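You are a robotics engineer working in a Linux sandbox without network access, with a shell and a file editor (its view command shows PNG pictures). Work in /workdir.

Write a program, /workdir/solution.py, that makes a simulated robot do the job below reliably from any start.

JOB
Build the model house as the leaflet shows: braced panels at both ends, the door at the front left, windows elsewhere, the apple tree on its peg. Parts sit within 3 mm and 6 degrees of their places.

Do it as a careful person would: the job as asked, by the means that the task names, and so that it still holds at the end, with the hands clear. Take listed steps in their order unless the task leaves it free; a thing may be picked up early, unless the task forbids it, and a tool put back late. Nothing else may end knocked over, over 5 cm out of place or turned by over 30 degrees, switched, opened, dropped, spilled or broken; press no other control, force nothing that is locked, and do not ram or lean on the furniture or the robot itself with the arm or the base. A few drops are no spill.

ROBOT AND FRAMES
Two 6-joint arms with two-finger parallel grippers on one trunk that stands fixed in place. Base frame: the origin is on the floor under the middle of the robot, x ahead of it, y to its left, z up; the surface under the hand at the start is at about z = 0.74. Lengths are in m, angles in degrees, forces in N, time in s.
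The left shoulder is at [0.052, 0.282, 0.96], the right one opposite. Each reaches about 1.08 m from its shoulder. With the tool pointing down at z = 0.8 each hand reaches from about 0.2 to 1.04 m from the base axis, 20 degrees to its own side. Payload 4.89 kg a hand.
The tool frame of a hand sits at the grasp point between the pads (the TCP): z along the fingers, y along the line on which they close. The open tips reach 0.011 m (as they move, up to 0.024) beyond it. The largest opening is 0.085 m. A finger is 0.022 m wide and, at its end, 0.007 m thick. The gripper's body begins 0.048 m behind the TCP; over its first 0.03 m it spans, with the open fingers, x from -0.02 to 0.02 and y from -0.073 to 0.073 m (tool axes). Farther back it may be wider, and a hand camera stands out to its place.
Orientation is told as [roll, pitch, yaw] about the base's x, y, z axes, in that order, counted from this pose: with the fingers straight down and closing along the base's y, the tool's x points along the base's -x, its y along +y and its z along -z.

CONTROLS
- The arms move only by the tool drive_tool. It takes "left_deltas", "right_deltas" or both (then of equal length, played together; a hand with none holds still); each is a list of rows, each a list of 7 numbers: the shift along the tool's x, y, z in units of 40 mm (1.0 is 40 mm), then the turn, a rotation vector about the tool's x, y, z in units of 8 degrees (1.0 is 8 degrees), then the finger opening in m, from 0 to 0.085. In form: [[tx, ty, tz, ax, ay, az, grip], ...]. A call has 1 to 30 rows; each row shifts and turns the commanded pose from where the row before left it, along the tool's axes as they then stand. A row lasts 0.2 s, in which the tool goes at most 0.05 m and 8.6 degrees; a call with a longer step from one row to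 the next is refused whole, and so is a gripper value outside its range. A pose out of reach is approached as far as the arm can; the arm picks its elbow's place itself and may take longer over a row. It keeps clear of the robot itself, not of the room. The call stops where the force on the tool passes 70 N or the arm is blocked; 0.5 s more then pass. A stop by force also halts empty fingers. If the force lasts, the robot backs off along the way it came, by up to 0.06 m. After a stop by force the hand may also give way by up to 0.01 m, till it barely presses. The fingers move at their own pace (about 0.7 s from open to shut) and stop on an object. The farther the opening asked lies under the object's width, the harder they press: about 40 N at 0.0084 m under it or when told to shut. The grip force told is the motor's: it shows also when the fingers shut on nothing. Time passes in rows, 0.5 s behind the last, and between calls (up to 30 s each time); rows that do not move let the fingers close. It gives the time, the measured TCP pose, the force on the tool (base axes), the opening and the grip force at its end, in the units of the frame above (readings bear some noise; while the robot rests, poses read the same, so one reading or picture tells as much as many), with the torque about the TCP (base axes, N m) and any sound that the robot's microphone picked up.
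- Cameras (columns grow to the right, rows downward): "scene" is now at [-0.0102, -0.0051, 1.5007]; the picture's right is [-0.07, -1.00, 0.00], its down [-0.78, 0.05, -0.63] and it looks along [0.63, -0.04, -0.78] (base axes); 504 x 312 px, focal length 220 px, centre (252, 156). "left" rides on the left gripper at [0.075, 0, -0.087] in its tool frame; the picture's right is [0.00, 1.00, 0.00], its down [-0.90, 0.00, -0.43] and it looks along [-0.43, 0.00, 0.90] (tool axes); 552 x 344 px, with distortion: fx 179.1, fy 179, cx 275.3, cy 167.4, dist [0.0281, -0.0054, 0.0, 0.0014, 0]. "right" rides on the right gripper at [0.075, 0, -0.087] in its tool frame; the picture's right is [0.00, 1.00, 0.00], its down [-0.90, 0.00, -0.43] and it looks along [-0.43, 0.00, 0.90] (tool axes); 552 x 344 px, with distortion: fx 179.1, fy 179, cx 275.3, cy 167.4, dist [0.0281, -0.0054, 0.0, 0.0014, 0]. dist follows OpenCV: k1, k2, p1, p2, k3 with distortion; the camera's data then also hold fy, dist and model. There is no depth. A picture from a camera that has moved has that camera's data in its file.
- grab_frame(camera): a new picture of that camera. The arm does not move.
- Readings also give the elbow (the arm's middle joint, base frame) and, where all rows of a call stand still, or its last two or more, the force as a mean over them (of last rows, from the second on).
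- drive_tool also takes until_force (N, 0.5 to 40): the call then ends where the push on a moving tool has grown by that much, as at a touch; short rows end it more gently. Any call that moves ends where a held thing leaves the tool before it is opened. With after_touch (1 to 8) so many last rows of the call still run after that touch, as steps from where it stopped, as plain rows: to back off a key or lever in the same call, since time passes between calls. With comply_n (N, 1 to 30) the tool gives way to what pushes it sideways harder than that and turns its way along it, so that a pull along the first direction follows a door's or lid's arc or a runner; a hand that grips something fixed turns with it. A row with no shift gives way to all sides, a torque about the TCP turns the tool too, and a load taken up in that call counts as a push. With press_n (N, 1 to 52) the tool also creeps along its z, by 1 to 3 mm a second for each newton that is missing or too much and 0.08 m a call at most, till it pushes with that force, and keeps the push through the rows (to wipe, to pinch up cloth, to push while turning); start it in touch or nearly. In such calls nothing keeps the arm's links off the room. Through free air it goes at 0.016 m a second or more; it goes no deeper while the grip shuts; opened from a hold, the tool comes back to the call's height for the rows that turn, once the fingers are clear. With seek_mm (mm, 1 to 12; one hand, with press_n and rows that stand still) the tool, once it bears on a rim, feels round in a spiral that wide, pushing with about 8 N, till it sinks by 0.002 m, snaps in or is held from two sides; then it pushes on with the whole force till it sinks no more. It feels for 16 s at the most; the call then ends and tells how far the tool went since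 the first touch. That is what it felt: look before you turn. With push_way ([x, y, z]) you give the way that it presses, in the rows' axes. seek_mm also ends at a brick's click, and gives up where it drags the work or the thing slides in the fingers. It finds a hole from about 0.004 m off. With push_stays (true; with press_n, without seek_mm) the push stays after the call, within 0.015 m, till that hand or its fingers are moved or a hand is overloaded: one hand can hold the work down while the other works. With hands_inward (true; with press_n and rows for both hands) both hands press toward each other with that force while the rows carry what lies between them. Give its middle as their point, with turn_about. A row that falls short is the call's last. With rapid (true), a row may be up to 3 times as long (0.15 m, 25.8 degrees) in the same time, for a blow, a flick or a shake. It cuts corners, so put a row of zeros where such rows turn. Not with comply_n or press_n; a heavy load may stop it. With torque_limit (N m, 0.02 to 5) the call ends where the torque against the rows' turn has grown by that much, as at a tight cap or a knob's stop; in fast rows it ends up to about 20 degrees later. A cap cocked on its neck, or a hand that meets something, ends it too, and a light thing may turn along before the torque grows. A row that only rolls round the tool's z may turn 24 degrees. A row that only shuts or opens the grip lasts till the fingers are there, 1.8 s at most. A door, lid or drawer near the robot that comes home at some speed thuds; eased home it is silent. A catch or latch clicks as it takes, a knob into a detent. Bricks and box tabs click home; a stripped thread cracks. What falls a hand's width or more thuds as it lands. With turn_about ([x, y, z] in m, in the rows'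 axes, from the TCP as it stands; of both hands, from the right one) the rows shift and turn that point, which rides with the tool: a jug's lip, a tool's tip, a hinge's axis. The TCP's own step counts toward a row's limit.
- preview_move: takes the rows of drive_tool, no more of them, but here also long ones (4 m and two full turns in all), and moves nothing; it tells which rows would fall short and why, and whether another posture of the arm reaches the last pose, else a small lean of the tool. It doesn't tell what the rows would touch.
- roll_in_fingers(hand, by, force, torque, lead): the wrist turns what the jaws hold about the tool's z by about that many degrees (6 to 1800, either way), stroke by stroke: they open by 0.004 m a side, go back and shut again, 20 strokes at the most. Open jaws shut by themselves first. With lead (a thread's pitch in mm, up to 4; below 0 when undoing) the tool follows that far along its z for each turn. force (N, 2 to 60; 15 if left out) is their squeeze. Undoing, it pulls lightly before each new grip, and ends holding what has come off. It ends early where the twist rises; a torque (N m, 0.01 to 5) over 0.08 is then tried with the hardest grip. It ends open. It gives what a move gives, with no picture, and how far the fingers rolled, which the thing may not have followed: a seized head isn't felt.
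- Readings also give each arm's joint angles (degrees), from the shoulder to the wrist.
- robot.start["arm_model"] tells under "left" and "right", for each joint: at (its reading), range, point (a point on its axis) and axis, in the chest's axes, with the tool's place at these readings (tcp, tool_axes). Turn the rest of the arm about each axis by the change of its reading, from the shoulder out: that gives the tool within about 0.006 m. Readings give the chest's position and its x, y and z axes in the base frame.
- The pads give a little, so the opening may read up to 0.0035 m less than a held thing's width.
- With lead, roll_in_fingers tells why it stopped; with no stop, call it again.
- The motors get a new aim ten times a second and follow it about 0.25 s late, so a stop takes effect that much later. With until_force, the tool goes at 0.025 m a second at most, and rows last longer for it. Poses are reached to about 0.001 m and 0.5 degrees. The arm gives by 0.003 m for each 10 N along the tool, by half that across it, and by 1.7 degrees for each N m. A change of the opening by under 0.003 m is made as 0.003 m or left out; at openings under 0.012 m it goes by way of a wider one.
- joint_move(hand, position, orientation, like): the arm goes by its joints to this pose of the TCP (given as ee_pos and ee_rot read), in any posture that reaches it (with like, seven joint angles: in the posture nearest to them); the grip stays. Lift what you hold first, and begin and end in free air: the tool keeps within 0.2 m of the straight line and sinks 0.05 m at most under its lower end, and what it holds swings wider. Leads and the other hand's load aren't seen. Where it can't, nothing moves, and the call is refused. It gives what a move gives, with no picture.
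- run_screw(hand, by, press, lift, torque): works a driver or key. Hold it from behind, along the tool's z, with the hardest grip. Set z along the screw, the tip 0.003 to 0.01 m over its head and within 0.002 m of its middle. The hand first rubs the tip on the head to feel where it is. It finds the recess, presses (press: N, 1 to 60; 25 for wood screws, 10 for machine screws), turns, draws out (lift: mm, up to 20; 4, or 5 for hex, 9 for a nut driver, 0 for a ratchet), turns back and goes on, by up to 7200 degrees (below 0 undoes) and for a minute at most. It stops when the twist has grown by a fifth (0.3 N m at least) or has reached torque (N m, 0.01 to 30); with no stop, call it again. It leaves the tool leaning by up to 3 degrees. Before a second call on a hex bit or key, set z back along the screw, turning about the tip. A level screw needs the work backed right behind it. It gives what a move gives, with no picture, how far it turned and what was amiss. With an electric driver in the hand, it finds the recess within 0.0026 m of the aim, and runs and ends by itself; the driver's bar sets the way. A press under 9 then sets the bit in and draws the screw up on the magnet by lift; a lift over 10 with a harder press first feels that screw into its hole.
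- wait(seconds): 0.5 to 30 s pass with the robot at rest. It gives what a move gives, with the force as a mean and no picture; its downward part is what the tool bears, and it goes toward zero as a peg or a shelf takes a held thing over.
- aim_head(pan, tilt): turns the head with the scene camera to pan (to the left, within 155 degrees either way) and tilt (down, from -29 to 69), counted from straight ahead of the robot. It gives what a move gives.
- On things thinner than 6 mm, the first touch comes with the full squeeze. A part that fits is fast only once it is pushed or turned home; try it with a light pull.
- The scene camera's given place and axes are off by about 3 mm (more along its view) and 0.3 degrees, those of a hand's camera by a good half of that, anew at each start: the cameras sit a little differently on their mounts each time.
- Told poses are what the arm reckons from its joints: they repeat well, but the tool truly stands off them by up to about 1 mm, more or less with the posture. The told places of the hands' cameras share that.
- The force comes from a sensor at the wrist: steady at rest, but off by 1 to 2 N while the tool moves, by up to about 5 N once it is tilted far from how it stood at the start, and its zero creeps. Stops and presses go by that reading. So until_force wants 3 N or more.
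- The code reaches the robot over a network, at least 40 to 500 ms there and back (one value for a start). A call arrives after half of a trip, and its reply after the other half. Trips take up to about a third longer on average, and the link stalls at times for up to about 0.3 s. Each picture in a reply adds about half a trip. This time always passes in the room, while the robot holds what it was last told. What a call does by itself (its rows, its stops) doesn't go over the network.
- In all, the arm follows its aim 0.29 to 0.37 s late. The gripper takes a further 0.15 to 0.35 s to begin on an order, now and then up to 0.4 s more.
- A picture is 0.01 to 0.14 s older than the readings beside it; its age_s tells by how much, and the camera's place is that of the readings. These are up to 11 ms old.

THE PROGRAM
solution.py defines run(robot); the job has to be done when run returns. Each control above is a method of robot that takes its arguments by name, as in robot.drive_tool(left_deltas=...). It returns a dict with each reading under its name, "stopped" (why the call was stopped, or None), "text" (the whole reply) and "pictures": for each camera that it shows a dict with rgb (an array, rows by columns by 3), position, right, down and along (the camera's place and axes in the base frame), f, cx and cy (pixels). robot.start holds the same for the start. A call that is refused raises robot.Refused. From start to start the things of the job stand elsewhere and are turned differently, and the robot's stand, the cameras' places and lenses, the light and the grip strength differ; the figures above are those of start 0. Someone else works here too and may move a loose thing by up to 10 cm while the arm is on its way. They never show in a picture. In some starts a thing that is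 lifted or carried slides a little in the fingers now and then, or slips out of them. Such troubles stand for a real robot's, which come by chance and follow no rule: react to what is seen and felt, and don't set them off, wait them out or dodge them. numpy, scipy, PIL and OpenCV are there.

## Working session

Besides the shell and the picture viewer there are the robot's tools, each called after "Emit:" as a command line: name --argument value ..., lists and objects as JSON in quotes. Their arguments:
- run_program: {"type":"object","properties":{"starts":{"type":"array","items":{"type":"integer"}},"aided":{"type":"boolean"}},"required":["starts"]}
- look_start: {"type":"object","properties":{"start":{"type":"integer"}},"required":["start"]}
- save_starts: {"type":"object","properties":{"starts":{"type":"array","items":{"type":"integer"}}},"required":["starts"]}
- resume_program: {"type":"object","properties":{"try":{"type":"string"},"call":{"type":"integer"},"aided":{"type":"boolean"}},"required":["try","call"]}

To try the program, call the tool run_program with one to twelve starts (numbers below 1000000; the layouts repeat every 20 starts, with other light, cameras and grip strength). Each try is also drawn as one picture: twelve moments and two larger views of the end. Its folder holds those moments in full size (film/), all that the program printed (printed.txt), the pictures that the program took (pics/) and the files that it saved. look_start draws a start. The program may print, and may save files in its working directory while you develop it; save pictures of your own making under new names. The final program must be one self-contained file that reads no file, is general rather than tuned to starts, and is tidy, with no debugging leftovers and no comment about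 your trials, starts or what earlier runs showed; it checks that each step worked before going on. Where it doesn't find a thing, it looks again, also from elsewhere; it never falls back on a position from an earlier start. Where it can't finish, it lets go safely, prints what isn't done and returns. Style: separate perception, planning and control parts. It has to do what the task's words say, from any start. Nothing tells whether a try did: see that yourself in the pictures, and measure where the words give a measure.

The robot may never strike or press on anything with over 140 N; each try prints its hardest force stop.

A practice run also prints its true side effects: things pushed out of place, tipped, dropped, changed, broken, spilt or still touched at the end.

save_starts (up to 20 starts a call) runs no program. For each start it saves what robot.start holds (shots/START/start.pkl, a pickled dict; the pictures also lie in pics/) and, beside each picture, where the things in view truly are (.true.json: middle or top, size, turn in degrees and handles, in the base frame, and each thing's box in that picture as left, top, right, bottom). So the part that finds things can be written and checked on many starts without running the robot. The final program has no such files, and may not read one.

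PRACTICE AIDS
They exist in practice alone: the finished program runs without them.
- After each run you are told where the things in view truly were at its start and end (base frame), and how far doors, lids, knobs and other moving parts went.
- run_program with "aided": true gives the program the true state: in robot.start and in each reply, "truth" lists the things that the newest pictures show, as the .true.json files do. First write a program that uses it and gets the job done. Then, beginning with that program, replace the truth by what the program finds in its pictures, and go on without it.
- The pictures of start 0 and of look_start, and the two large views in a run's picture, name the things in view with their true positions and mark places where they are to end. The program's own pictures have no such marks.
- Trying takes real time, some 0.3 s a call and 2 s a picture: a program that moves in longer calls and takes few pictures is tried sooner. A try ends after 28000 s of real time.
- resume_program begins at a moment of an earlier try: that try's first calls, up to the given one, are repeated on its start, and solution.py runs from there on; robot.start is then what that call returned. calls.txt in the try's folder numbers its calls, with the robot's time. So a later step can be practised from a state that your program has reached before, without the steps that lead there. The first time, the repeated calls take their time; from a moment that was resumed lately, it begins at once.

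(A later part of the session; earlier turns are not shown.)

```bash
cd /workdir; cat src/c2_search.py src/c3_scene.py
```

```text
def judge(shape, poses, views, new=True, patches=120):
    """Weighs many poses of a shape by the colours at which they put its faces.

    Gives the evidence and the amount in sight, both in units of one full, clear sight of the
    shape. With new, colours that the known things explain anyway count for nothing.
    """
    points, normals, areas, materials = (column[:patches] for column in shape.skin)
    areas = np.float32(4 * areas / areas.sum())
    points, normals = np.float32(points), np.float32(normals)
    evidence = sight = 0
    for view in views:
        placed = np.float32(inverse(view.pose) @ poses)
        spots = carry(placed, points)
        facing = -np.sum(normals @ np.swapaxes(placed[..., :3, :3], -1, -2) * unit(spots), -1)
        pixels = view.pixels(spots)
        rows, columns = view.cells(pixels)
        shown = view.inside(pixels) & (spots[..., 2] > 0.02) & (spots[..., 2] < view.depth[rows, columns] + 0.006)
        weights = areas * np.maximum(facing, 0) * shown
        bar = view.bar()[rows, columns] if new else view.best[rows, columns] - DOUBT
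        gains = np.clip((view.lenient[rows, columns, materials] - bar) / DOUBT, -1, 1)
        evidence = evidence + (weights * gains).sum(-1)
        sight = sight + (weights * (view.label[rows, columns] < PAPER) if new else weights).sum(-1)
    return evidence, sight


def guesses(shape, rests, views, count, rng):
    """Random poses that put a face of the shape on an unexplained pixel of that face's colour."""
    points, normals, areas, materials = shape.skin
    marks = []
    for view in views:
        for material in np.unique(materials):
            gain = cv2.blur(np.clip(view.likeness[..., material] - view.bar(), -DOUBT, DOUBT), (3, 3))
            rows, columns = np.nonzero((gain > 0.5 * DOUBT) & (view.depth < 1.2))
            rays = view.rays()[rows, columns] * view.depth[rows, columns, None]
            marks.append(np.column_stack([carry(view.pose, rays), np.tile(view.pose[:3, 3], (len(rows), 1)),
                                          np.full(len(rows), material)]))
    marks = np.vstack(marks)
    poses = [np.zeros((0, 4, 4))]
    for material in np.unique(marks[:, 6]):
        own, fitting = np.flatnonzero(materials == material), marks[marks[:, 6] == material]
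        number = int(3 * count * areas[own].sum() / areas.sum())
        patch, mark = rng.choice(own, number), rng.choice(fitting, number)
        lying = frames(turns(np.outer(rng.uniform(-180, 180, number), UP)), 0) @ rng.choice(rests, number)
        spot = np.einsum("nij,nj->ni", lying[:, :3, :3], points[patch]) + lying[:, :3, 3]
        to_eye = unit(mark[:, 3:6] - mark[:, :3])
        lying[:, :3, 3] += mark[:, :3] + to_eye * spot[:, 2:] / np.maximum(to_eye[:, 2:], 0.2) - spot
        poses.append(lying[np.einsum("nij,nj,ni->n", lying[:, :3, :3], normals[patch], to_eye) > 0.2])
    return np.concatenate(poses)


def distinct(shape, poses, merits, count):
    """The best poses, leaving out those that lie close to a better one."""
    middles, chosen = carry(poses, shape.middle), []
    free = np.ones(len(poses), bool)
    while free.any() and len(chosen) < count:
        best = np.flatnonzero(free)[merits[free].argmax()]
        chosen.append(best)
        cosine = (np.sum(poses[:, :3, :3] * poses[best, :3, :3], axis=(1, 2)) - 1) / 2
        free &= (np.linalg.norm(middles - middles[best], axis=1) > 0.3 * shape.radius) | (cosine < 0.85)
    return poses[chosen]


def climb(shape, poses, merit, spread, rng, rounds=10, tries=20, axes=np.eye(3)):
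    """Improves each pose by ever smaller random steps; spread scales shift and turn along the axes."""
    index = np.arange(len(poses))
    for scale in np.geomspace(1, 0.12, rounds):
        steps = rng.normal(size=(len(poses), tries, 6)) * spread * scale
        steps[:, 0] = 0
        steps, start = steps.reshape(-1, 6), np.repeat(poses, tries, axis=0)
        rotations = turns(steps[:, 3:] @ axes.T) @ start[:, :3, :3]
        trials = frames(rotations, carry(start, shape.middle) + steps[:, :3] @ axes.T - rotations @ shape.middle)
        merits = merit(trials).reshape(len(poses), tries)
        poses = trials.reshape(len(poses), tries, 4, 4)[index, merits.argmax(1)]
    return poses, merits.max(1)


def find_table(views):
    """The table top: the rectangle around the largest patch of its colour."""
    grid = np.dstack(np.meshgrid(np.arange(0.1, 1.4, 0.01), np.arange(-1.1, 1.1, 0.01), TABLE_Z))
    votes = 0
    for view in views:
        spots = carry(inverse(view.expect([]).pose), grid)
        pixels = view.pixels(spots)
        cells = view.cells(pixels)
        shown = view.inside(pixels) & (spots[..., 2] > 0.1) & (view.depth[cells] > spots[..., 2])
        votes = votes + shown * np.where(view.likeness[..., TABLE][cells] > view.best[cells] - 1, 1.0, -0.7)
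    patch = cv2.morphologyEx(np.uint8(votes > 0), cv2.MORPH_OPEN, np.ones((5, 5), np.uint8))
    count, labels, stats, _ = cv2.connectedComponentsWithStats(patch)
    if count < 2:
        return None
    largest = labels == 1 + stats[1:, cv2.CC_STAT_AREA].argmax()
    (x, y), (length, width), yaw = cv2.minAreaRect(np.float32(grid[largest][:, :2] / MM))
    return Thing(Shape([box(length + 10, width + 10, (-30, 0), TABLE)]), upright(x * MM, y * MM, TABLE_Z, yaw))


def within(table, points):
    """How far points lie inside the table's edge."""
    return np.min(table.shape.high[:2] - np.abs(carry(inverse(table.pose), points)[..., :2]), axis=-1)


def find_standing(kind, shape, views, table, rng):
    """The likeliest pose for a thing that stands upright on the table."""
    def merit(poses, patches=120):
        return np.where(within(table, poses[:, :3, 3]) > 0, judge(shape, poses, views, patches=patches)[0], -np.inf)

    poses = guesses(shape, np.eye(4)[None], views, 1500, rng)
    if not len(poses):
        return None
    poses[:, 2, 3] = TABLE_Z
    step = 0.004 + 0.1 * shape.radius
    poses, merits = climb(shape, distinct(shape, poses, merit(poses), 14), merit, [step, step, 0, 0, 0, 18], rng)
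    best = poses[merits.argmax()]
    turned = [nudged(best, np.array([0, 0, 0, 0, 0, angle]), carry(best, shape.middle))
              for angle in {1: (0, 0, 180, 180), 4: (0, -30, 30)}.get(kind.folds, (0,))]
    poses = climb(shape, np.array(turned), lambda p: merit(p, 700), [step / 2, step / 2, 0, 0, 0, 6], rng)[0]
    reaches = (12, 9, 6, 4, 3, 2) if kind is LEAFLET else (3, 2, 1.5)
    poses = [refine(shape, pose, views, [step / 2, step / 2, 0, 0, 0, 10 * (kind is not TREE)], reaches=reaches)
             for pose in poses]
    return max(poses, key=lambda pose: quality(shape, pose, views))


def quality(shape, pose, views):
    """One figure for how well colours and edges together bear out a pose."""
    evidence, sight = judge(shape, pose, views, patches=1500)
    return evidence + 0.7 * sight * (edge_share(shape, pose, views) - 0.5)


def find_fallen(kind, views, table, relief, rng):
    """The likeliest pose for a part that may lie or lean anywhere, any way up."""
    shape = kind.shape
    hull = np.vstack([shape.corners[::1 + len(shape.corners) // 60], shape.skin[0][:60]])

    def merit(poses):
        evidence, sight = judge(shape, poses, views)
        unrest = np.clip(np.abs(relief.clearance(carry(poses, hull))) / MM - 2, 0, 15)
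        return np.where(within(table, poses[:, :3, 3]) > -0.03, evidence - 0.02 * unrest * sight, -np.inf)

    flat = guesses(shape, shape.rests, views, 2500, rng)
    if not len(flat):
        return None
    slanted = flat.copy()
    slanted[:, :3, :3] = turns(rng.normal(0, 25, (len(flat), 3))) @ flat[:, :3, :3]
    slanted[:, :3, 3] += carry(flat, shape.middle) - carry(slanted, shape.middle)
    slanted[:, 2, 3] -= relief.clearance(carry(slanted, hull))
    step = 0.003 + 0.08 * shape.radius
    flat = climb(shape, distinct(shape, flat, merit(flat), 16), merit, [step, step, 0, 0, 0, 18], rng)[0]
    poses = np.concatenate([flat, distinct(shape, slanted, merit(slanted), 16)])
    poses, merits = climb(shape, poses, merit, [step, step, step, 12, 12, 12], rng, rounds=14)

    best = distinct(shape, poses, merits, 2)
    variants = [frame(pose[:3, :3] @ way, carry(pose, shape.middle) - pose[:3, :3] @ way @ shape.middle)
                for pose in best for way in Rotation.create_group("O").as_matrix()]
    poses, merits = climb(shape, np.array(variants), merit, [step, step, step, 10, 10, 10], rng, rounds=12)
    poses = [refine(shape, pose, views, [0.003] * 3 + [6] * 3) for pose in distinct(shape, poses, merits, 8)]
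    return max(poses, key=lambda pose: quality(shape, pose, views))


def resting(shape, pose):
    """The pose set exactly on the table, if it is close to one of the shape's rests; else None."""
    rest = max(shape.rests, key=lambda r: r[2, :3] @ pose[2, :3])
    rotation = swing(pose[:3, :3] @ rest[2, :3], UP) @ pose[:3, :3]
    middle = carry(pose, shape.middle)
    level = frame(rotation, [*(middle - rotation @ shape.middle)[:2], TABLE_Z + rest[2, 3]])
    rise = carry(pose, shape.corners)[:, 2] - carry(level, shape.corners)[:, 2]
    return level if np.abs(rise).max() < 0.003 else None


def find_held(shape, pose, view, tool, steady):
    """The pose of a part in the fingers, which may have slid and swung between the pads.

    If it has not, steady is how far it may still lie from the given pose along and about the tool's axes.
    """
    axes, pads = tool[:3, :3], carry(tool, [0, 0, 0.008])
    down = unit(-UP + axes[:, 1] * axes[2, 1])
    starts = [nudged(pose, np.concatenate([way * MM * down, angle * axes[:, 1]]), pads)
              for way in range(-4, 22, 2) for angle in (-7, -3.5, 0, 3.5, 7)]
    poses = [refine(shape, pose, [view], steady, axes, pads)]
    poses += [refine(shape, start, [view], [0.5 * MM, 0.25 * MM, MM, 0.2, 1, 0.2], axes, pads) for start in starts]
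    evidence, sight = judge(shape, np.array(poses), [view], patches=1500)
    merits = 0.5 * evidence / (sight[0] + 0.01)
    merits += [edge_share(shape, p, [view]) - 0.015 * turn_between(p, pose) for p in poses]
    merits[0] += 0.12
    return poses[merits.argmax()]


def find_mount(shape, pose, views):
    """How a hand's camera sits on its mount, from pictures of one standing thing; and that thing's pose."""
    def both(values):
        return (nudged(np.eye(4), values[:6], np.zeros(3)),
                nudged(pose, np.array([values[6], values[7], 0, 0, 0, values[8]]), pose[:3, 3]))

    def place(values):
        mount, placed = both(values)
        return [inverse(view.told @ mount) @ placed for view in views]

    spread = [0.002, 0.002, 0.004] + [0.2] * 3 + [0.004, 0.004, 2]
    return both(match_edges(shape, views, place, spread, (6, 5, 4, 3, 2, 1.5)))


def mismatch(kind, pose, other):
    """Distance and angle between two poses of a part, allowing for the turns in which it looks the same."""
    if kind is TREE:
        angle = tilt_of(inverse(other) @ pose)
    else:
        angle = min(turn_between(pose, twin) for twin in twins(kind, other))
    return np.linalg.norm(carry(pose, kind.shape.middle) - carry(other, kind.shape.middle)), angle


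def twins(kind, pose):
    return np.array([pose @ upright(yaw=360 * i / kind.folds) for i in range(kind.folds)])


class Scene:
    """What is known of the things on the table. A thing's pose is None while it is missing."""

    def __init__(self):
        self.rng = np.random.default_rng(0)
        self.table = None
        self.leaflet, self.base, self.rack = (Thing(k.shape, None, k) for k in (LEAFLET, BASE, RACK))
        self.parts = [Thing(seat.kind.shape, None, seat.kind) for seat in SEATS]
        self.seated = {}
        self.racked = dict(enumerate(p for p in self.parts if p.kind in (BRACED, WINDOW, DOOR)))

    def things(self, without=()):
        everything = [self.leaflet, self.base, self.rack] + self.parts
        return [t for t in everything if t.pose is not None and t not in without]

    def backdrop(self, without=()):
        return [self.table] + self.things(without)

    def relief(self, without=(), more=()):
        return Relief(self.things(without) + list(more), TABLE_Z)

    def riders(self, thing):
        """The parts that go along when the base or the rack is moved."""
        return list({self.base: self.seated, self.rack: self.racked}.get(thing, {}).values())

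    def move(self, thing, pose):
        for rider in self.riders(thing):
            if rider.pose is not None:
                rider.pose = pose @ inverse(thing.pose) @ rider.pose
        thing.pose = pose

    def free(self, part):
        """Forgets the seat or slot of a part."""
        self.seated = {seat: p for seat, p in self.seated.items() if p is not part}
        self.racked = {slot: p for slot, p in self.racked.items() if p is not part}

    def carrier(self, part):
        """The base or the rack, as a list, if it carries the part."""
        return [thing for thing in (self.base, self.rack) if part in self.riders(thing)]

    def with_load(self, part):
        """A part and all seated parts that it holds up."""
        seats = [seat for seat, p in self.seated.items() if p is part]
        for seat in SEATS:
            if seat in self.seated and any(holder in seats for holder in seat.on):
                seats.append(seat)
        return [part] + [self.seated[seat] for seat in seats[1:]]

    def missing(self):
        return [thing for thing in [self.base, self.rack] + self.parts if thing.pose is None]

    def loose(self):
        return [p for p in self.parts if p.pose is not None and p not in self.seated.values()]

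    def strays(self):
        """The parts that lie on or lean against other things, the highest first."""
        parts = [p for p in self.loose() if not self.carrier(p) and resting(p.shape, p.pose) is None]
        return sorted(parts, key=lambda p: -p.middle()[2])

    def stands(self, part):
        """Whether a part stands upright on the table, in the rack or in its seat."""
        return bool(self.carrier(part)) or (tilt_of(part.pose) < 1 and abs(part.pose[2, 3] - TABLE_Z) < MM)

    def covered(self):
        """The seated parts that the loft floor or the roof holds in place and shades."""
        lid = max((SEATS.index(seat) for seat in self.seated if seat.kind in (LOFT, ROOF)), default=0)
        return [self.seated[seat] for seat in SEATS[:lid] if seat in self.seated]

    def open_seats(self, kind):
        return [s for s in SEATS if s.kind is kind and s not in self.seated and all(h in self.seated for h in s.on)]

    def target(self, seat):
        """Where a seat's part belongs, going by the parts that are to hold it."""
        pose = self.base.pose @ seat.pose
        holders = [(self.base.pose @ s.pose, self.seated[s]) for s in seat.on if s in self.seated]
        if not holders:
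            return pose
        meant = np.array([carry(place, UP * part.shape.high[2]) for place, part in holders])
        found = np.array([carry(part.pose, UP * part.shape.high[2]) for _, part in holders])
        if len(holders) == 1:
            yaw = wrap(yaw_of(holders[0][1].pose) - yaw_of(holders[0][0]), 180)
        else:
            a, b = ((p - p.mean(0)) @ (1, 1j, 0) for p in (meant, found))
            yaw = np.angle(np.sum(b * a.conj()), deg=True)
        return nudged(pose, np.array([*(found - meant).mean(0)[:2], 0, 0, 0, yaw]), meant.mean(0))

    def follow(self, thing, views):
        """Measures a thing anew near its known pose; false if the pictures don't show it there."""
        for view in views:
            view.expect(self.backdrop([thing]))
        shape, pose = thing.shape, thing.pose
        yaw = float(thing.kind is not TREE)
        if self.carrier(thing):
            spread = [0.8 * MM, 0.8 * MM, 0, 0, 0, 1.5 * yaw]
        elif thing in (self.base, self.rack):
            spread = np.array([0.6 * MM, 0.6 * MM, 0, 0, 0, 0.3]) * len(views)
        elif resting(shape, pose) is not None:
            spread = [3 * MM, 3 * MM, 0, 0, 0, 5 if tilt_of(pose) > 5 else 5 * yaw]
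            angles = (0, -30, 30) if thing.kind.folds == 4 and self.stands(thing) else (0,)
            starts = np.array([nudged(pose, np.array([0, 0, 0, 0, 0, a]), thing.middle()) for a in angles])
            poses = climb(shape, starts, lambda p: judge(shape, p, views, patches=300)[0], spread, self.rng)[0]
            poses = [refine(shape, p, views, spread) for p in [pose, *poses]]
            pose = max(poses, key=lambda p: quality(shape, p, views))
        else:
            spread = [1.5 * MM] * 3 + [2] * 3
        pose = refine(shape, pose, views, spread)
        if not self.shown(shape, pose, views):
            return False
        self.move(thing, pose)
        return all(self.sits(thing, seat) for seat, part in self.seated.items() if part is thing)

    def sits(self, part, seat):
        distance, angle = mismatch(part.kind, part.pose, self.base.pose @ seat.pose)
        return distance < 2.7 * MM and angle < 5

    @staticmethod
    def shown(shape, pose, views):
        """Whether colours and edges agree with a pose, or too little of it is in sight to tell."""
        evidence, sight = judge(shape, pose, views, new=False, patches=1500)
        return sight < 0.12 or (evidence > 0.1 * sight and edge_share(shape, pose, views) > 0.45)

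    @staticmethod
    def lost(part, view):
        """Whether a picture leaves doubt that a part is still in the fingers."""
        evidence, sight = judge(part.shape, part.pose, [view], new=False, patches=600)
        return evidence < 0.5 * sight

    def doubted(self, views):
        """The things whose colours the pictures don't show at their places."""
        for view in views:
            view.expect(self.backdrop())
        verdicts = [(t, *judge(t.shape, t.pose, views, new=False, patches=600))
                    for t in self.things([self.leaflet, *self.covered()])]
        return [thing for thing, evidence, sight in verdicts if sight > 0.3 and evidence < 0.05 * sight]

    def with_riders(self, thing):
        """One shape for the base or the rack with all that it carries."""
        if thing is self.rack:
            load = [(BRACED.shape, SLOTS[slot]) for slot in self.racked]
        else:
            load = [(seat.kind.shape, seat.pose) for seat in self.seated if thing is self.base]
        solids = [Solid(carry(pose, s.points) / MM, s.material) for shape, pose in load for s in shape.solids]
        return Shape(thing.shape.solids + solids) if solids else thing.shape

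    def locate(self, thing, views, fallen, hints=()):
        """Searches the pictures for a missing thing; hints are poses that are worth a try."""
        for view in views:
            view.expect(self.backdrop([thing]))
        shape = self.with_riders(thing)
        poses = [find_standing(thing.kind, shape, views, self.table, self.rng)]
        if fallen and thing in self.parts:
            if self.base.pose is not None:
                hints = [*hints, *(self.target(seat) for seat in self.open_seats(thing.kind))]
            poses += [refine(shape, hint, views, [0.002] * 3 + [3] * 3) for hint in hints]
            poses.append(find_fallen(thing.kind, views, self.table, self.relief([thing]), self.rng))
        poses = [pose for pose in poses if pose is not None]
        if not poses:
            return False
        pose = max(poses, key=lambda p: quality(shape, p, views))
        evidence, sight = judge(shape, pose, views, patches=1500)
        if evidence < 0.2 + 0.1 * sight or edge_share(shape, pose, views) < 0.36:
            return False
        thing.pose = pose
        if thing is self.rack:
            for slot, panel in self.racked.items():
                panel.pose = pose @ SLOTS[slot]
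        if thing is self.base:
            for seat, part in self.seated.items():
                part.pose = pose @ seat.pose
        return True

    def search(self, views, fallen, hints=None):
        """Looks for all missing things, the large ones first, and gives those that were found."""
        order = [self.leaflet, self.base, self.rack] + sorted(self.parts, key=lambda p: -p.shape.radius)
        found = [thing for thing in order if thing.pose is None and not self.carrier(thing)
                 and self.locate(thing, views, fallen, (hints or {}).get(thing, ()))]
        for part in self.parts:
            if part in found:
                self.settle(part)
        return found

    def review(self, views, suspects=(), anew=False):
        """Brings the scene up to date with some pictures, and gives the things that were found elsewhere.

        Suspects are measured; anew, they are searched for even if they seem to be at their places.
        """
        if not views:
            return []
        found, hints = [], {}
        for thing in (self.base, self.rack):
            if thing.pose is not None and not self.follow(thing, views) and (
                    thing in suspects or thing in self.doubted(views)):
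                for moved in [thing, *self.riders(thing)]:
                    moved.pose = None
            if thing.pose is None and self.locate(thing, views, False):
                found.append(thing)
        doubted = self.doubted(views)
        for part in self.parts[::-1]:
            if part.pose is not None and part in [*suspects, *doubted]:
                if (anew and part in suspects) or not self.follow(part, views):
                    hints[part], part.pose = [part.pose], None
                    self.free(part)
                    doubted = self.doubted(views)
        return found + self.search(views, True, hints)

    def settle(self, part):
        """Works out from a part's pose whether it rests on the table or sits in its seat."""
        level = resting(part.shape, part.pose)
        part.pose = part.pose if level is None else level
        for seat in self.open_seats(part.kind) if self.base.pose is not None else ():
            if self.sits(part, seat):
                part.pose = upright(*part.pose[:2, 3], TABLE_Z + seat.pose[2, 3], yaw_of(part.pose))
                self.seated[seat] = part

    def sort_panels(self, views):
        """Tells by their printed faces which panel stands in which slot of the rack."""
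        panels, poses = list(self.racked.values()), [self.rack.pose @ SLOTS[slot] for slot in self.racked]
        for view in views:
            view.expect(self.backdrop())
        merits = np.array([judge(p.shape, np.array(poses), views, new=False, patches=1500)[0] for p in panels])
        chosen = linear_sum_assignment(merits.T, maximize=True)[1]
        self.racked = {slot: panels[i] for slot, i in zip(self.racked, chosen)}
        for panel, pose in zip(self.racked.values(), poses):
            panel.pose = pose
        for panel in panels:
            self.follow(panel, views)
```

```bash
cd /workdir; cat src/d_kinematics.py src/d2_planning.py
```

```text
# =============================================================================
# Planning
# =============================================================================

TOOL_DOWN = np.diag([-1.0, 1.0, -1.0])


def tool_pose(position, angles):
    """The tool's pose from its position and its roll, pitch and yaw."""
    return frame(Rotation.from_euler("xyz", angles, degrees=True).as_matrix() @ TOOL_DOWN, position)


def lean_of(tool):
    """Angle between the fingers and straight down, for one pose or many."""
    return np.degrees(np.arccos(np.clip(-tool[..., 2, 2], -1, 1)))


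class Linkage:
    """An arm's geometry, for finding its elbow-up posture at a pose of the tool."""

    def __init__(self, model, chest):
        points, side = np.array(model["point"]) + chest, np.array(model["axis"][1])
        fingers = np.array(model["tool_axes"][2])
        tcp = np.array(model["tcp"]) + chest
        flat = points - np.outer((points - points[0]) @ side, side)
        self.foot = points[0]
        self.offsets = (points[[1, 4, 5]] - points[0]) @ side
        self.upper, self.fore = np.linalg.norm(flat[3] - flat[1]), np.linalg.norm(flat[4] - flat[3])
        self.hand = (tcp - points[5]) @ fingers
        self.neck = np.linalg.norm(tcp - self.hand * fingers - points[5])

    def posture(self, tool):
        """The last joint's angle and the places of the joints; None if the pose is out of reach."""
        wrist = tool[:3, 3] - self.hand * tool[:3, 2]
        x, y, _ = wrist - self.foot
        if np.hypot(x, y) < 0.2:
            return None
        heading = np.arctan2(y, x) - np.arcsin(self.offsets[2] / np.hypot(x, y))
        ahead = np.array([np.cos(heading), np.sin(heading), 0])
        side = np.cross(UP, ahead)
        neck = np.cross(tool[:3, 2], side)
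        if np.linalg.norm(neck) < 0.35:
            return None
        knuckle = wrist - self.neck * unit(neck)
        out, rise = (knuckle - self.foot) @ ahead, (knuckle - self.foot) @ UP
        span = np.hypot(out, rise)
        if not 0.2 < span < self.upper + self.fore - 0.005:
            return None
        slope = np.arctan2(rise, out) + np.arccos(
            (self.upper ** 2 + span ** 2 - self.fore ** 2) / (2 * self.upper * span))
        elbow = self.foot + self.upper * (np.cos(slope) * ahead + np.sin(slope) * UP)
        upper_side, fore_side, wrist_side = self.offsets[:, None] * side
        joints = [self.foot + upper_side, elbow + upper_side, elbow + fore_side,
                  knuckle - wrist_side + fore_side, knuckle, wrist, wrist + 0.1 * tool[:3, 2]]
        return np.degrees(np.arctan2(-side @ tool[:3, 0], side @ tool[:3, 1])), np.array(joints)


WIDEST = 0.085
FLYING_HEIGHT = TABLE_Z + 0.105
HOVER = 0.018
SEATED = 0.002
MOST_LEAN = 61.0
SPHERE = 0.063 * unit(np.array([p for p in itertools.product((-1, 0, 1), (-1, 0, 1), (-1, 0)) if any(p)]))


def hand_at(opening):
    return hand_shape(round(float(np.clip(opening, 0, WIDEST)), 3))


def hand_cloud(opening):
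    return np.vstack([hand_at(opening).cloud, CAMERA_HOUSING.cloud])


EMPTY_HAND = np.vstack([hand_cloud(opening) for opening in (0, 0.03, 0.06, WIDEST)])


def spine(joints):
    """Points along the links between some joints."""
    return np.linspace(joints[:-1], joints[1:], 5).reshape(-1, 3)


def arm_cloud(joints):
    """Points on the underside of the forearm and the wrist."""
    return (spine(joints[2:])[:, None] + SPHERE).reshape(-1, 3)


def backed(tool, way):
    """The pose drawn back along the fingers."""
    return shifted(tool, -way * tool[:3, 2])


class Grip:
    """A way to hold a part: the tool's pose in the part's frame, and the width between the pads."""

    PAD = np.array([(x, 0, z) for x in np.arange(-10, 11, 2.5) for z in -np.arange(1, 34, 2.5)]) * MM

    def __init__(self, shape, pose, width, cost):
        self.shape, self.pose, self.width, self.cost = shape, pose, width, cost
        self.opening = min(width + 0.012, WIDEST)

    def retreat(self):
        """How far the hand has to draw back for its fingers to be well clear of the part."""
        points = carry(inverse(self.pose), self.shape.cloud)
        near = points[np.abs(points[:, 0]) < 0.014, 2]
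        return finger_tip(self.width) * MM - near.min() + 0.018

    def fits(self):
        """Whether nothing but the pads touches the part, also on the way in."""
        poses = [self.pose, backed(self.pose, 0.5 * self.retreat)]
        return (all(self.shape.gap(carry(p, hand_cloud(self.opening))).min() > MM for p in poses)
                and self.shape.gap(carry(self.pose, hand_cloud(self.width + 0.002))).min() > 0.3 * MM)


@functools.cache
def grips_of(kind):
    """All grips of a kind in which both pads bear on it; small contact and long leverage cost more."""
    shape, grips = kind.shape, []
    for rank, (way, width, aims) in enumerate(kind.jaws):
        first = -Z if abs(way[2]) < 0.1 else X
        tip = finger_tip(width) * MM
        pad = Grip.PAD + tip * Z
        for angle, sign in itertools.product(range(0, 360, 15), (1, -1)):
            fingers = turn(way, angle) @ first
            rotation = np.column_stack([np.cross(sign * way, fingers), sign * way, fingers])
            places = [aim + (bite * MM - tip) * fingers for aim in aims for bite in (3, 6, 10, 16)]
            poses = frames([rotation] * len(places), places)
            bearing = np.all([shape.gap(carry(poses, pad + side * (width / 2 - 1.6 * MM) * Y)) < 0
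                              for side in (-1, 1)], axis=0)
            for index, (pose, cells) in enumerate(zip(poses, bearing)):
                if cells.sum() >= 2:
                    lever = (carry(inverse(pose), shape.balance) - pad[cells].mean(0))[[0, 2]]
                    cost = 3 / np.sqrt(cells.sum()) + np.linalg.norm(lever * (25, 4)) + 0.1 * (index // 4)
                    grips.append(Grip(shape, pose, width, cost))
    return grips


class Move:
    """A planned move of a part: which arm holds it how, where it is to go, and the move that takes over there."""

    def __init__(self, arm, grip, goal, then=None):
        self.arm, self.grip, self.goal, self.then = arm, grip, goal, then


@functools.cache
def hands_agree(one, two):
    """Whether two hands can have these grips on one part, and each come and go while the other holds."""
    for still, moving in ((one, two), (two, one)):
        body = Shape(hand_at(still.width).solids + CAMERA_HOUSING.solids)
        for way in (0, 0.015, 0.04):
            points = carry(inverse(still.pose) @ backed(moving.pose, way), hand_cloud(moving.opening))
            if body.gap(points).min() < 0.007:
                return False
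    return True


class Planner:
    """Finds grips, places and paths that keep the hands clear of everything in the scene."""

    def __init__(self, scene, arms):
        self.scene, self.arms = scene, arms
        self.parked = {arm.sign: spine(arm.linkage.posture(arm.home)[1]) for arm in arms}
        self.failures = collections.Counter()

    @staticmethod
    def hand_fits(relief, grip, tool):
        """Whether the hand has room to come in, close and open at a pose."""
        wide = hand_cloud(grip.opening)
        return (relief.clearance(carry(tool, hand_cloud(grip.width))) > 1.3 * MM
                and all(relief.clearance(carry(backed(tool, share * grip.retreat), wide)) > 1.3 * MM
                        for share in (0, 0.3, 0.6, 1)))

    def reaches(self, arm, relief, tools):
        """The last joint's angle if the arm can take all of these poses while the other is parked, else None."""
        postures = [arm.linkage.posture(tool) for tool in tools]
        if any(p is None or abs(p[0]) > 168 or relief.clearance(arm_cloud(p[1])) < 0.005
               or cdist(spine(p[1]), self.parked[-arm.sign]).min() < 0.26 for p in postures):
            return None
        return postures[0][0]

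    def works(self, arm, relief, grip, pose, hover=0.0):
        """The last joint's angle if an arm can take or leave a part at a pose, else None."""
        tool = pose @ grip.pose
        lift = max(0.06, hover + 0.02)
        return self.reaches(arm, relief, [tool, backed(tool, grip.retreat), raised(tool, lift)])

    def takes(self, part, relief, most_lean=MOST_LEAN):
        """The grips with which a part can be taken where it lies, best first, with their costs."""
        grips = grips_of(part.kind)
        leans = lean_of(part.pose @ np.array([g.pose for g in grips]))
        costs = np.array([g.cost + 0.15 * self.failures[part, g] ** 2 for g in grips]) + leans / 60
        for i in np.argsort(costs, kind="stable"):
            if leans[i] <= most_lean and self.hand_fits(relief, grips[i], part.pose @ grips[i].pose) and grips[i].fits:
                yield grips[i], costs[i]

    def leaves(self, arm, relief, grip, goals, hover, most_lean=MOST_LEAN):
        """The goals at which an arm can leave a part: each with its lean and the last joint's angle."""
        tools = goals @ grip.pose
        for goal, tool, lean in zip(goals, tools, lean_of(tools)):
            roll = self.works(arm, relief, grip, goal, hover) if lean <= most_lean else None
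            if roll is not None and self.hand_fits(relief, grip, tool):
                yield goal, lean, roll

    def direct(self, part, goals, hover=0.0, most_lean=MOST_LEAN):
        """The best move of a part to one of the goals with one hand, or None."""
        relief = self.scene.relief([part]).widened(0.002)
        best, least = None, np.inf
        for grip, cost in self.takes(part, relief):
            if cost > least - 0.4:
                break
            for arm in self.arms:
                first = self.works(arm, relief, grip, part.pose)
                if first is None:
                    continue
                stretch = np.linalg.norm(part.middle() - arm.linkage.foot) + 0.1 * self.failures[part, arm]
                for goal, lean, roll in self.leaves(arm, relief, grip, goals, hover, most_lean):
                    total = (cost + lean / 60 + abs(roll - first) / 250 + abs(roll) / 1000 + stretch
                             + np.linalg.norm(goal[:2, 3] - part.pose[:2, 3]))
                    if total < least:
                        best, least = Move(arm, grip, goal), total
        return best

    def spots(self, part, count=3, near=None):
        """Free places on the table for a part: near a point, or else near the part and toward the base."""
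        scene = self.scene
        grid = np.dstack(np.meshgrid(np.arange(0.2, 0.9, 0.01), np.arange(-0.7, 0.7, 0.01), TABLE_Z))
        taken = scene.relief([part]).widened(0.005).level(grid) > TABLE_Z + MM
        room = 0.01 * cv2.distanceTransform(np.uint8(~taken), cv2.DIST_L2, 5) - part.shape.radius
        edge = within(scene.table, grid) - part.shape.radius
        away = np.linalg.norm(grid - part.middle(), axis=2)
        costs = (0.7 * away + np.linalg.norm(grid - scene.base.middle(), axis=2) if near is None
                 else np.linalg.norm(grid - near, axis=2))
        costs += 8 * np.maximum(0.075 - room, 0) + 8 * np.maximum(0.09 - edge, 0)
        costs[(room < 0.015) | (edge < 0.02) | (scene.stands(part) & (away < 0.1))] = np.inf
        spots = []
        while len(spots) < count and np.isfinite(costs.min()):
            spots.append(grid[np.unravel_index(costs.argmin(), costs.shape)])
            costs[np.linalg.norm(grid - spots[-1], axis=2) < 0.09] = np.inf
        return spots

    @staticmethod
    def lying_at(shape, rest, spots):
        """Poses of a shape in one of its rests, on the spots and turned all ways."""
        centred = shifted(rest, -carry(rest, shape.middle) * (1, 1, 0))
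        return np.array([upright(*spot, yaw) @ centred for spot in spots for yaw in range(0, 360, 30)])

    def meeting(self, part, first, second, spots):
        """A pose in the air at which one move's hand can pass a part to the other's, or None."""
        right, left = (m.grip.pose[:3, 2] for m in sorted((first, second), key=lambda m: m.arm.sign))
        down, side = unit(right + left), unit(right - left)
        level = np.array([np.cross(side, -down), side, -down])
        relief = self.scene.relief([part]).widened(0.015)
        cloud = np.vstack([carry(m.grip.pose, hand_cloud(m.grip.opening)) for m in (first, second)]
                          + [part.shape.cloud])
        for lift, spot, tilt, yaw in itertools.product((0.03, 0.08), spots, (0, -20, -40, 20), (0, 25, -25)):
            rotation = turn(Z, yaw) @ turn(Y, tilt) @ level
            pose = frame(rotation, spot - rotation @ part.shape.middle)
            pose = raised(pose, lift - relief.clearance(carry(pose, cloud)))
            if all(self.reaches(m.arm, relief, [backed(pose @ m.grip.pose, way) for way in (0, m.grip.retreat + 0.08)])
                   is not None for m in (first, second)):
                return pose
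        return None

    def handover(self, part, goals):
        """The best move of a part to one of the goals in which one hand passes it to the other, or None."""
        relief = self.scene.relief([part]).widened(0.002)
        firsts = [(Move(arm, grip, None), cost + 0.1 * self.failures[part, arm])
                  for grip, cost in itertools.islice(self.takes(part, relief), 40)
                  for arm in self.arms if self.works(arm, relief, grip, part.pose) is not None]
        if not firsts:
            return None
        seconds = list(self.takes(Thing(part.shape, goals[0], part.kind), Relief([], TABLE_Z)))
        pairs = [(one + two + 0.15 * self.failures[part, grip] ** 2, first, grip)
                 for first, one in firsts for grip, two in seconds
                 if -0.72 < first.grip.pose[:3, 2] @ grip.pose[:3, 2] < 0.1]
        spots = self.spots(part, near=np.array([0.5, 0, TABLE_Z]))
        for _, first, grip in sorted(pairs, key=lambda pair: pair[0])[:4000]:
            if hands_agree(first.grip, grip):
                arm = next(a for a in self.arms if a is not first.arm)
                ends = list(self.leaves(arm, relief, grip, goals, 0.0))
                second = ends and Move(arm, grip, min(ends, key=lambda end: abs(end[2]))[0])
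                place = self.meeting(part, first, second, spots) if ends else None
                if place is not None:
                    return Move(first.arm, first.grip, place, second)
        return None

    def rearrangement(self, part):
        """A move that stands a part up in the open or, failing that, lays it there; or None."""
        shape, spots = part.shape, self.spots(part)
        if not spots:
            return None
        standing = self.lying_at(shape, shape.rests[0], spots)
        move = self.direct(part, standing) or self.handover(part, standing)
        if move or self.scene.stands(part) or self.failures[part] > 3:
            return move
        self.failures[part] += 1
        spots = self.spots(part, near=np.array([0.55, np.clip(part.middle()[1], -0.3, 0.3), TABLE_Z]))
        for rest in sorted(shape.rests[1:], key=lambda r: -r[2, :3] @ part.pose[2, :3]) if spots else ():
            move = move or self.direct(part, self.lying_at(shape, rest, spots))
        return move

    def resting_place(self, arm):
        """Where an arm can set its load down, upright if its grip allows; or None."""
        part = arm.load
        relief, spots = self.scene.relief([part]).widened(0.002), self.spots(part)
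        for rest in part.shape.rests if spots else ():
            ends = list(self.leaves(arm, relief, arm.grip, self.lying_at(part.shape, rest, spots), 0.0))
            if ends:
                return min(ends, key=lambda end: np.linalg.norm(end[0] - part.pose))[0]
        return None

    def blocker(self, part):
        """The part to take away first so that there is room to grip another one, or None."""
        scene = self.scene
        near = [p for p in scene.parts if p is not part and p.pose is not None
                and np.linalg.norm(p.middle() - part.middle()) < 0.1 + p.shape.radius]
        grips = [g for g, _ in itertools.islice(self.takes(part, scene.relief([part, *near]).widened(0.002)), 60)]
        hindered = {grip: [] for grip in grips}
        for other in near:
            relief = Relief([other], TABLE_Z).widened(0.002)
            for grip in grips:
                if not self.hand_fits(relief, grip, part.pose @ grip.pose):
                    hindered[grip] += [p for p in scene.with_load(other) if p not in hindered[grip]]
        fewest = min(filter(None, hindered.values()), key=len, default=[])
        return max((p for p in fewest if len(scene.with_load(p)) == 1), key=lambda p: p.middle()[2], default=None)

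    def dragging(self, part):
        """A move in which shut fingers bear on top of a part and draw it toward free room, or None."""
        relief = self.scene.relief([part]).widened(0.002)
        points, normals = carry(part.pose, part.shape.skin[0]), part.shape.skin[1] @ part.pose[:3, :3].T
        tops = points[(normals[:, 2] > 0.5) & (points[:, 2] > Relief([part], TABLE_Z).widened(0.004).level(points) - 0.004)]
        tops = tops[np.argsort(np.linalg.norm(tops - carry(part.pose, part.shape.balance), axis=1))][:200:8]
        crowd = cv2.GaussianBlur(np.float32(relief.heights[::5, ::5] - TABLE_Z), (0, 0), 6)
        ways = [0.04 * turn(UP, angle) @ X for angle in range(0, 360, 30)]
        ways = [w for w in ways if within(self.scene.table, part.middle() + w) > 0.05]
        ways.sort(key=lambda w: crowd[tuple(np.int32((part.middle() + w)[:2] / MM - Relief.ORIGIN / MM) // 5)]
                  + 0.05 * np.linalg.norm(part.middle() + w - (0.5, 0, TABLE_Z)))
        for way, top, yaw, arm in itertools.product(ways[self.failures[part, "dragged"] % 4:], tops,
                                                    range(0, 360, 45), self.arms):
            tool = tool_pose(top + finger_tip(0) * MM * UP, (0, 0, yaw))
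            path = [shifted(tool, share * way) for share in (0, 0.5, 1)]
            if (all(relief.clearance(carry(pose, hand_cloud(0))) > 0.002 for pose in path)
                    and self.reaches(arm, relief, path) is not None and self.failures[part, "dragged"] < 8):
                self.failures[part, "dragged"] += 1
                return Move(arm, Grip(part.shape, tool, 0, 0), shifted(part.pose, way))
        return None

    def airspace(self, without=(), more=()):
        """The relief that a hand keeps above in flight; a missing thing may lie on top of anything."""
        relief = self.scene.relief(without, more).widened(0.012)
        size = 1.4 * max((thing.shape.radius for thing in self.scene.missing()), default=0)
        if size:
            piled = np.minimum(relief.widened(size / 3).heights + size, TABLE_Z + 0.25)
            relief.heights = np.maximum(relief.heights, piled)
        return relief

    def aloft(self, arm, relief, tool):
        """The pose raised until the empty hand is well clear; None if the arm can't take it."""
        tool = raised(tool, max(0, 0.022 - relief.clearance(carry(tool, EMPTY_HAND))))
        return None if self.reaches(arm, relief, [tool]) is None else tool

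    def side_view(self, arm, tool):
        """A pose that is turned crosswise to another one, for a second look at what lies below it; or None."""
        relief = self.airspace()
        poses = [self.aloft(arm, relief, tool @ upright(yaw=angle)) for angle in (-80, 80)]
        roll = (arm.linkage.posture(tool) or [0])[0]
        poses = [pose for pose in poses if pose is not None and abs(arm.linkage.posture(pose)[0] - roll) < 120]
        return min(poses, key=lambda pose: turn_between(pose, arm.pose), default=None)

    def viewpoints(self, arm, point, distance, yaws=(45, 135, -135, -45), lean=12):
        """Poses from which an arm's camera sees a point from several sides, above the fingers."""
        relief = self.airspace()
        x, y, _ = point - arm.linkage.foot
        sight = turn(Y, -12) @ Z
        for yaw in sorted(yaws):
            rotation = turn(UP, np.degrees(np.arctan2(y, x)) + yaw) @ turn(Y, -lean) @ TOOL_DOWN
            tool = self.aloft(arm, relief, frame(rotation, point - rotation @ (distance * sight + CAMERA_AT)))
            if tool is not None:
                yield tool

    def route(self, arm, goal, others=()):
        """The way to a pose: straight up, across above everything on the way, and straight down."""
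        start, cloud, floor = arm.pose, EMPTY_HAND, FLYING_HEIGHT
        if arm.load:
            cloud, floor = np.vstack([hand_cloud(arm.width), carry(arm.hold, arm.load.shape.cloud)]), TABLE_Z + 0.035
        relief = self.airspace([arm.load], others)
        rolls = [(arm.linkage.posture(pose) or [0])[0] for pose in (start, goal)]
        first, last = (pose @ upright(yaw=roll) for pose, roll in zip((start, goal), rolls))
        across = np.linalg.norm(goal[:2, 3] - start[:2, 3])
        turning = turn_between(first, last) + abs(rolls[1] - rolls[0])
        count = 1 + int(max(across / 0.018, turning / 4))
        poses = [blend(first, last, s) @ upright(yaw=-np.interp(s, (0, 1), rolls))
                 for s in np.linspace(0, 1, count + 1)]
        heights = []
        for pose in poses:
            points, posture = carry(pose, cloud), arm.linkage.posture(pose)
            clearances = [relief.clearance(points) - 0.022, points[:, 2].min() - floor]
            if posture:
                clearances.append(relief.clearance(arm_cloud(posture[1])) - 0.02)
            heights.append(pose[2, 3] - min(0, *clearances))
        steps = np.abs(np.arange(count + 1)[:, None] - np.arange(count + 1))
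        heights = (np.array(heights) - 0.015 * np.maximum(steps - 1, 0)).max(1)
        flight = [raised(pose, height - pose[2, 3]) for pose, height in zip(poses, heights)]
        return [flight[0], *flight[:-1:2], flight[-1], flight[-1], goal]
```

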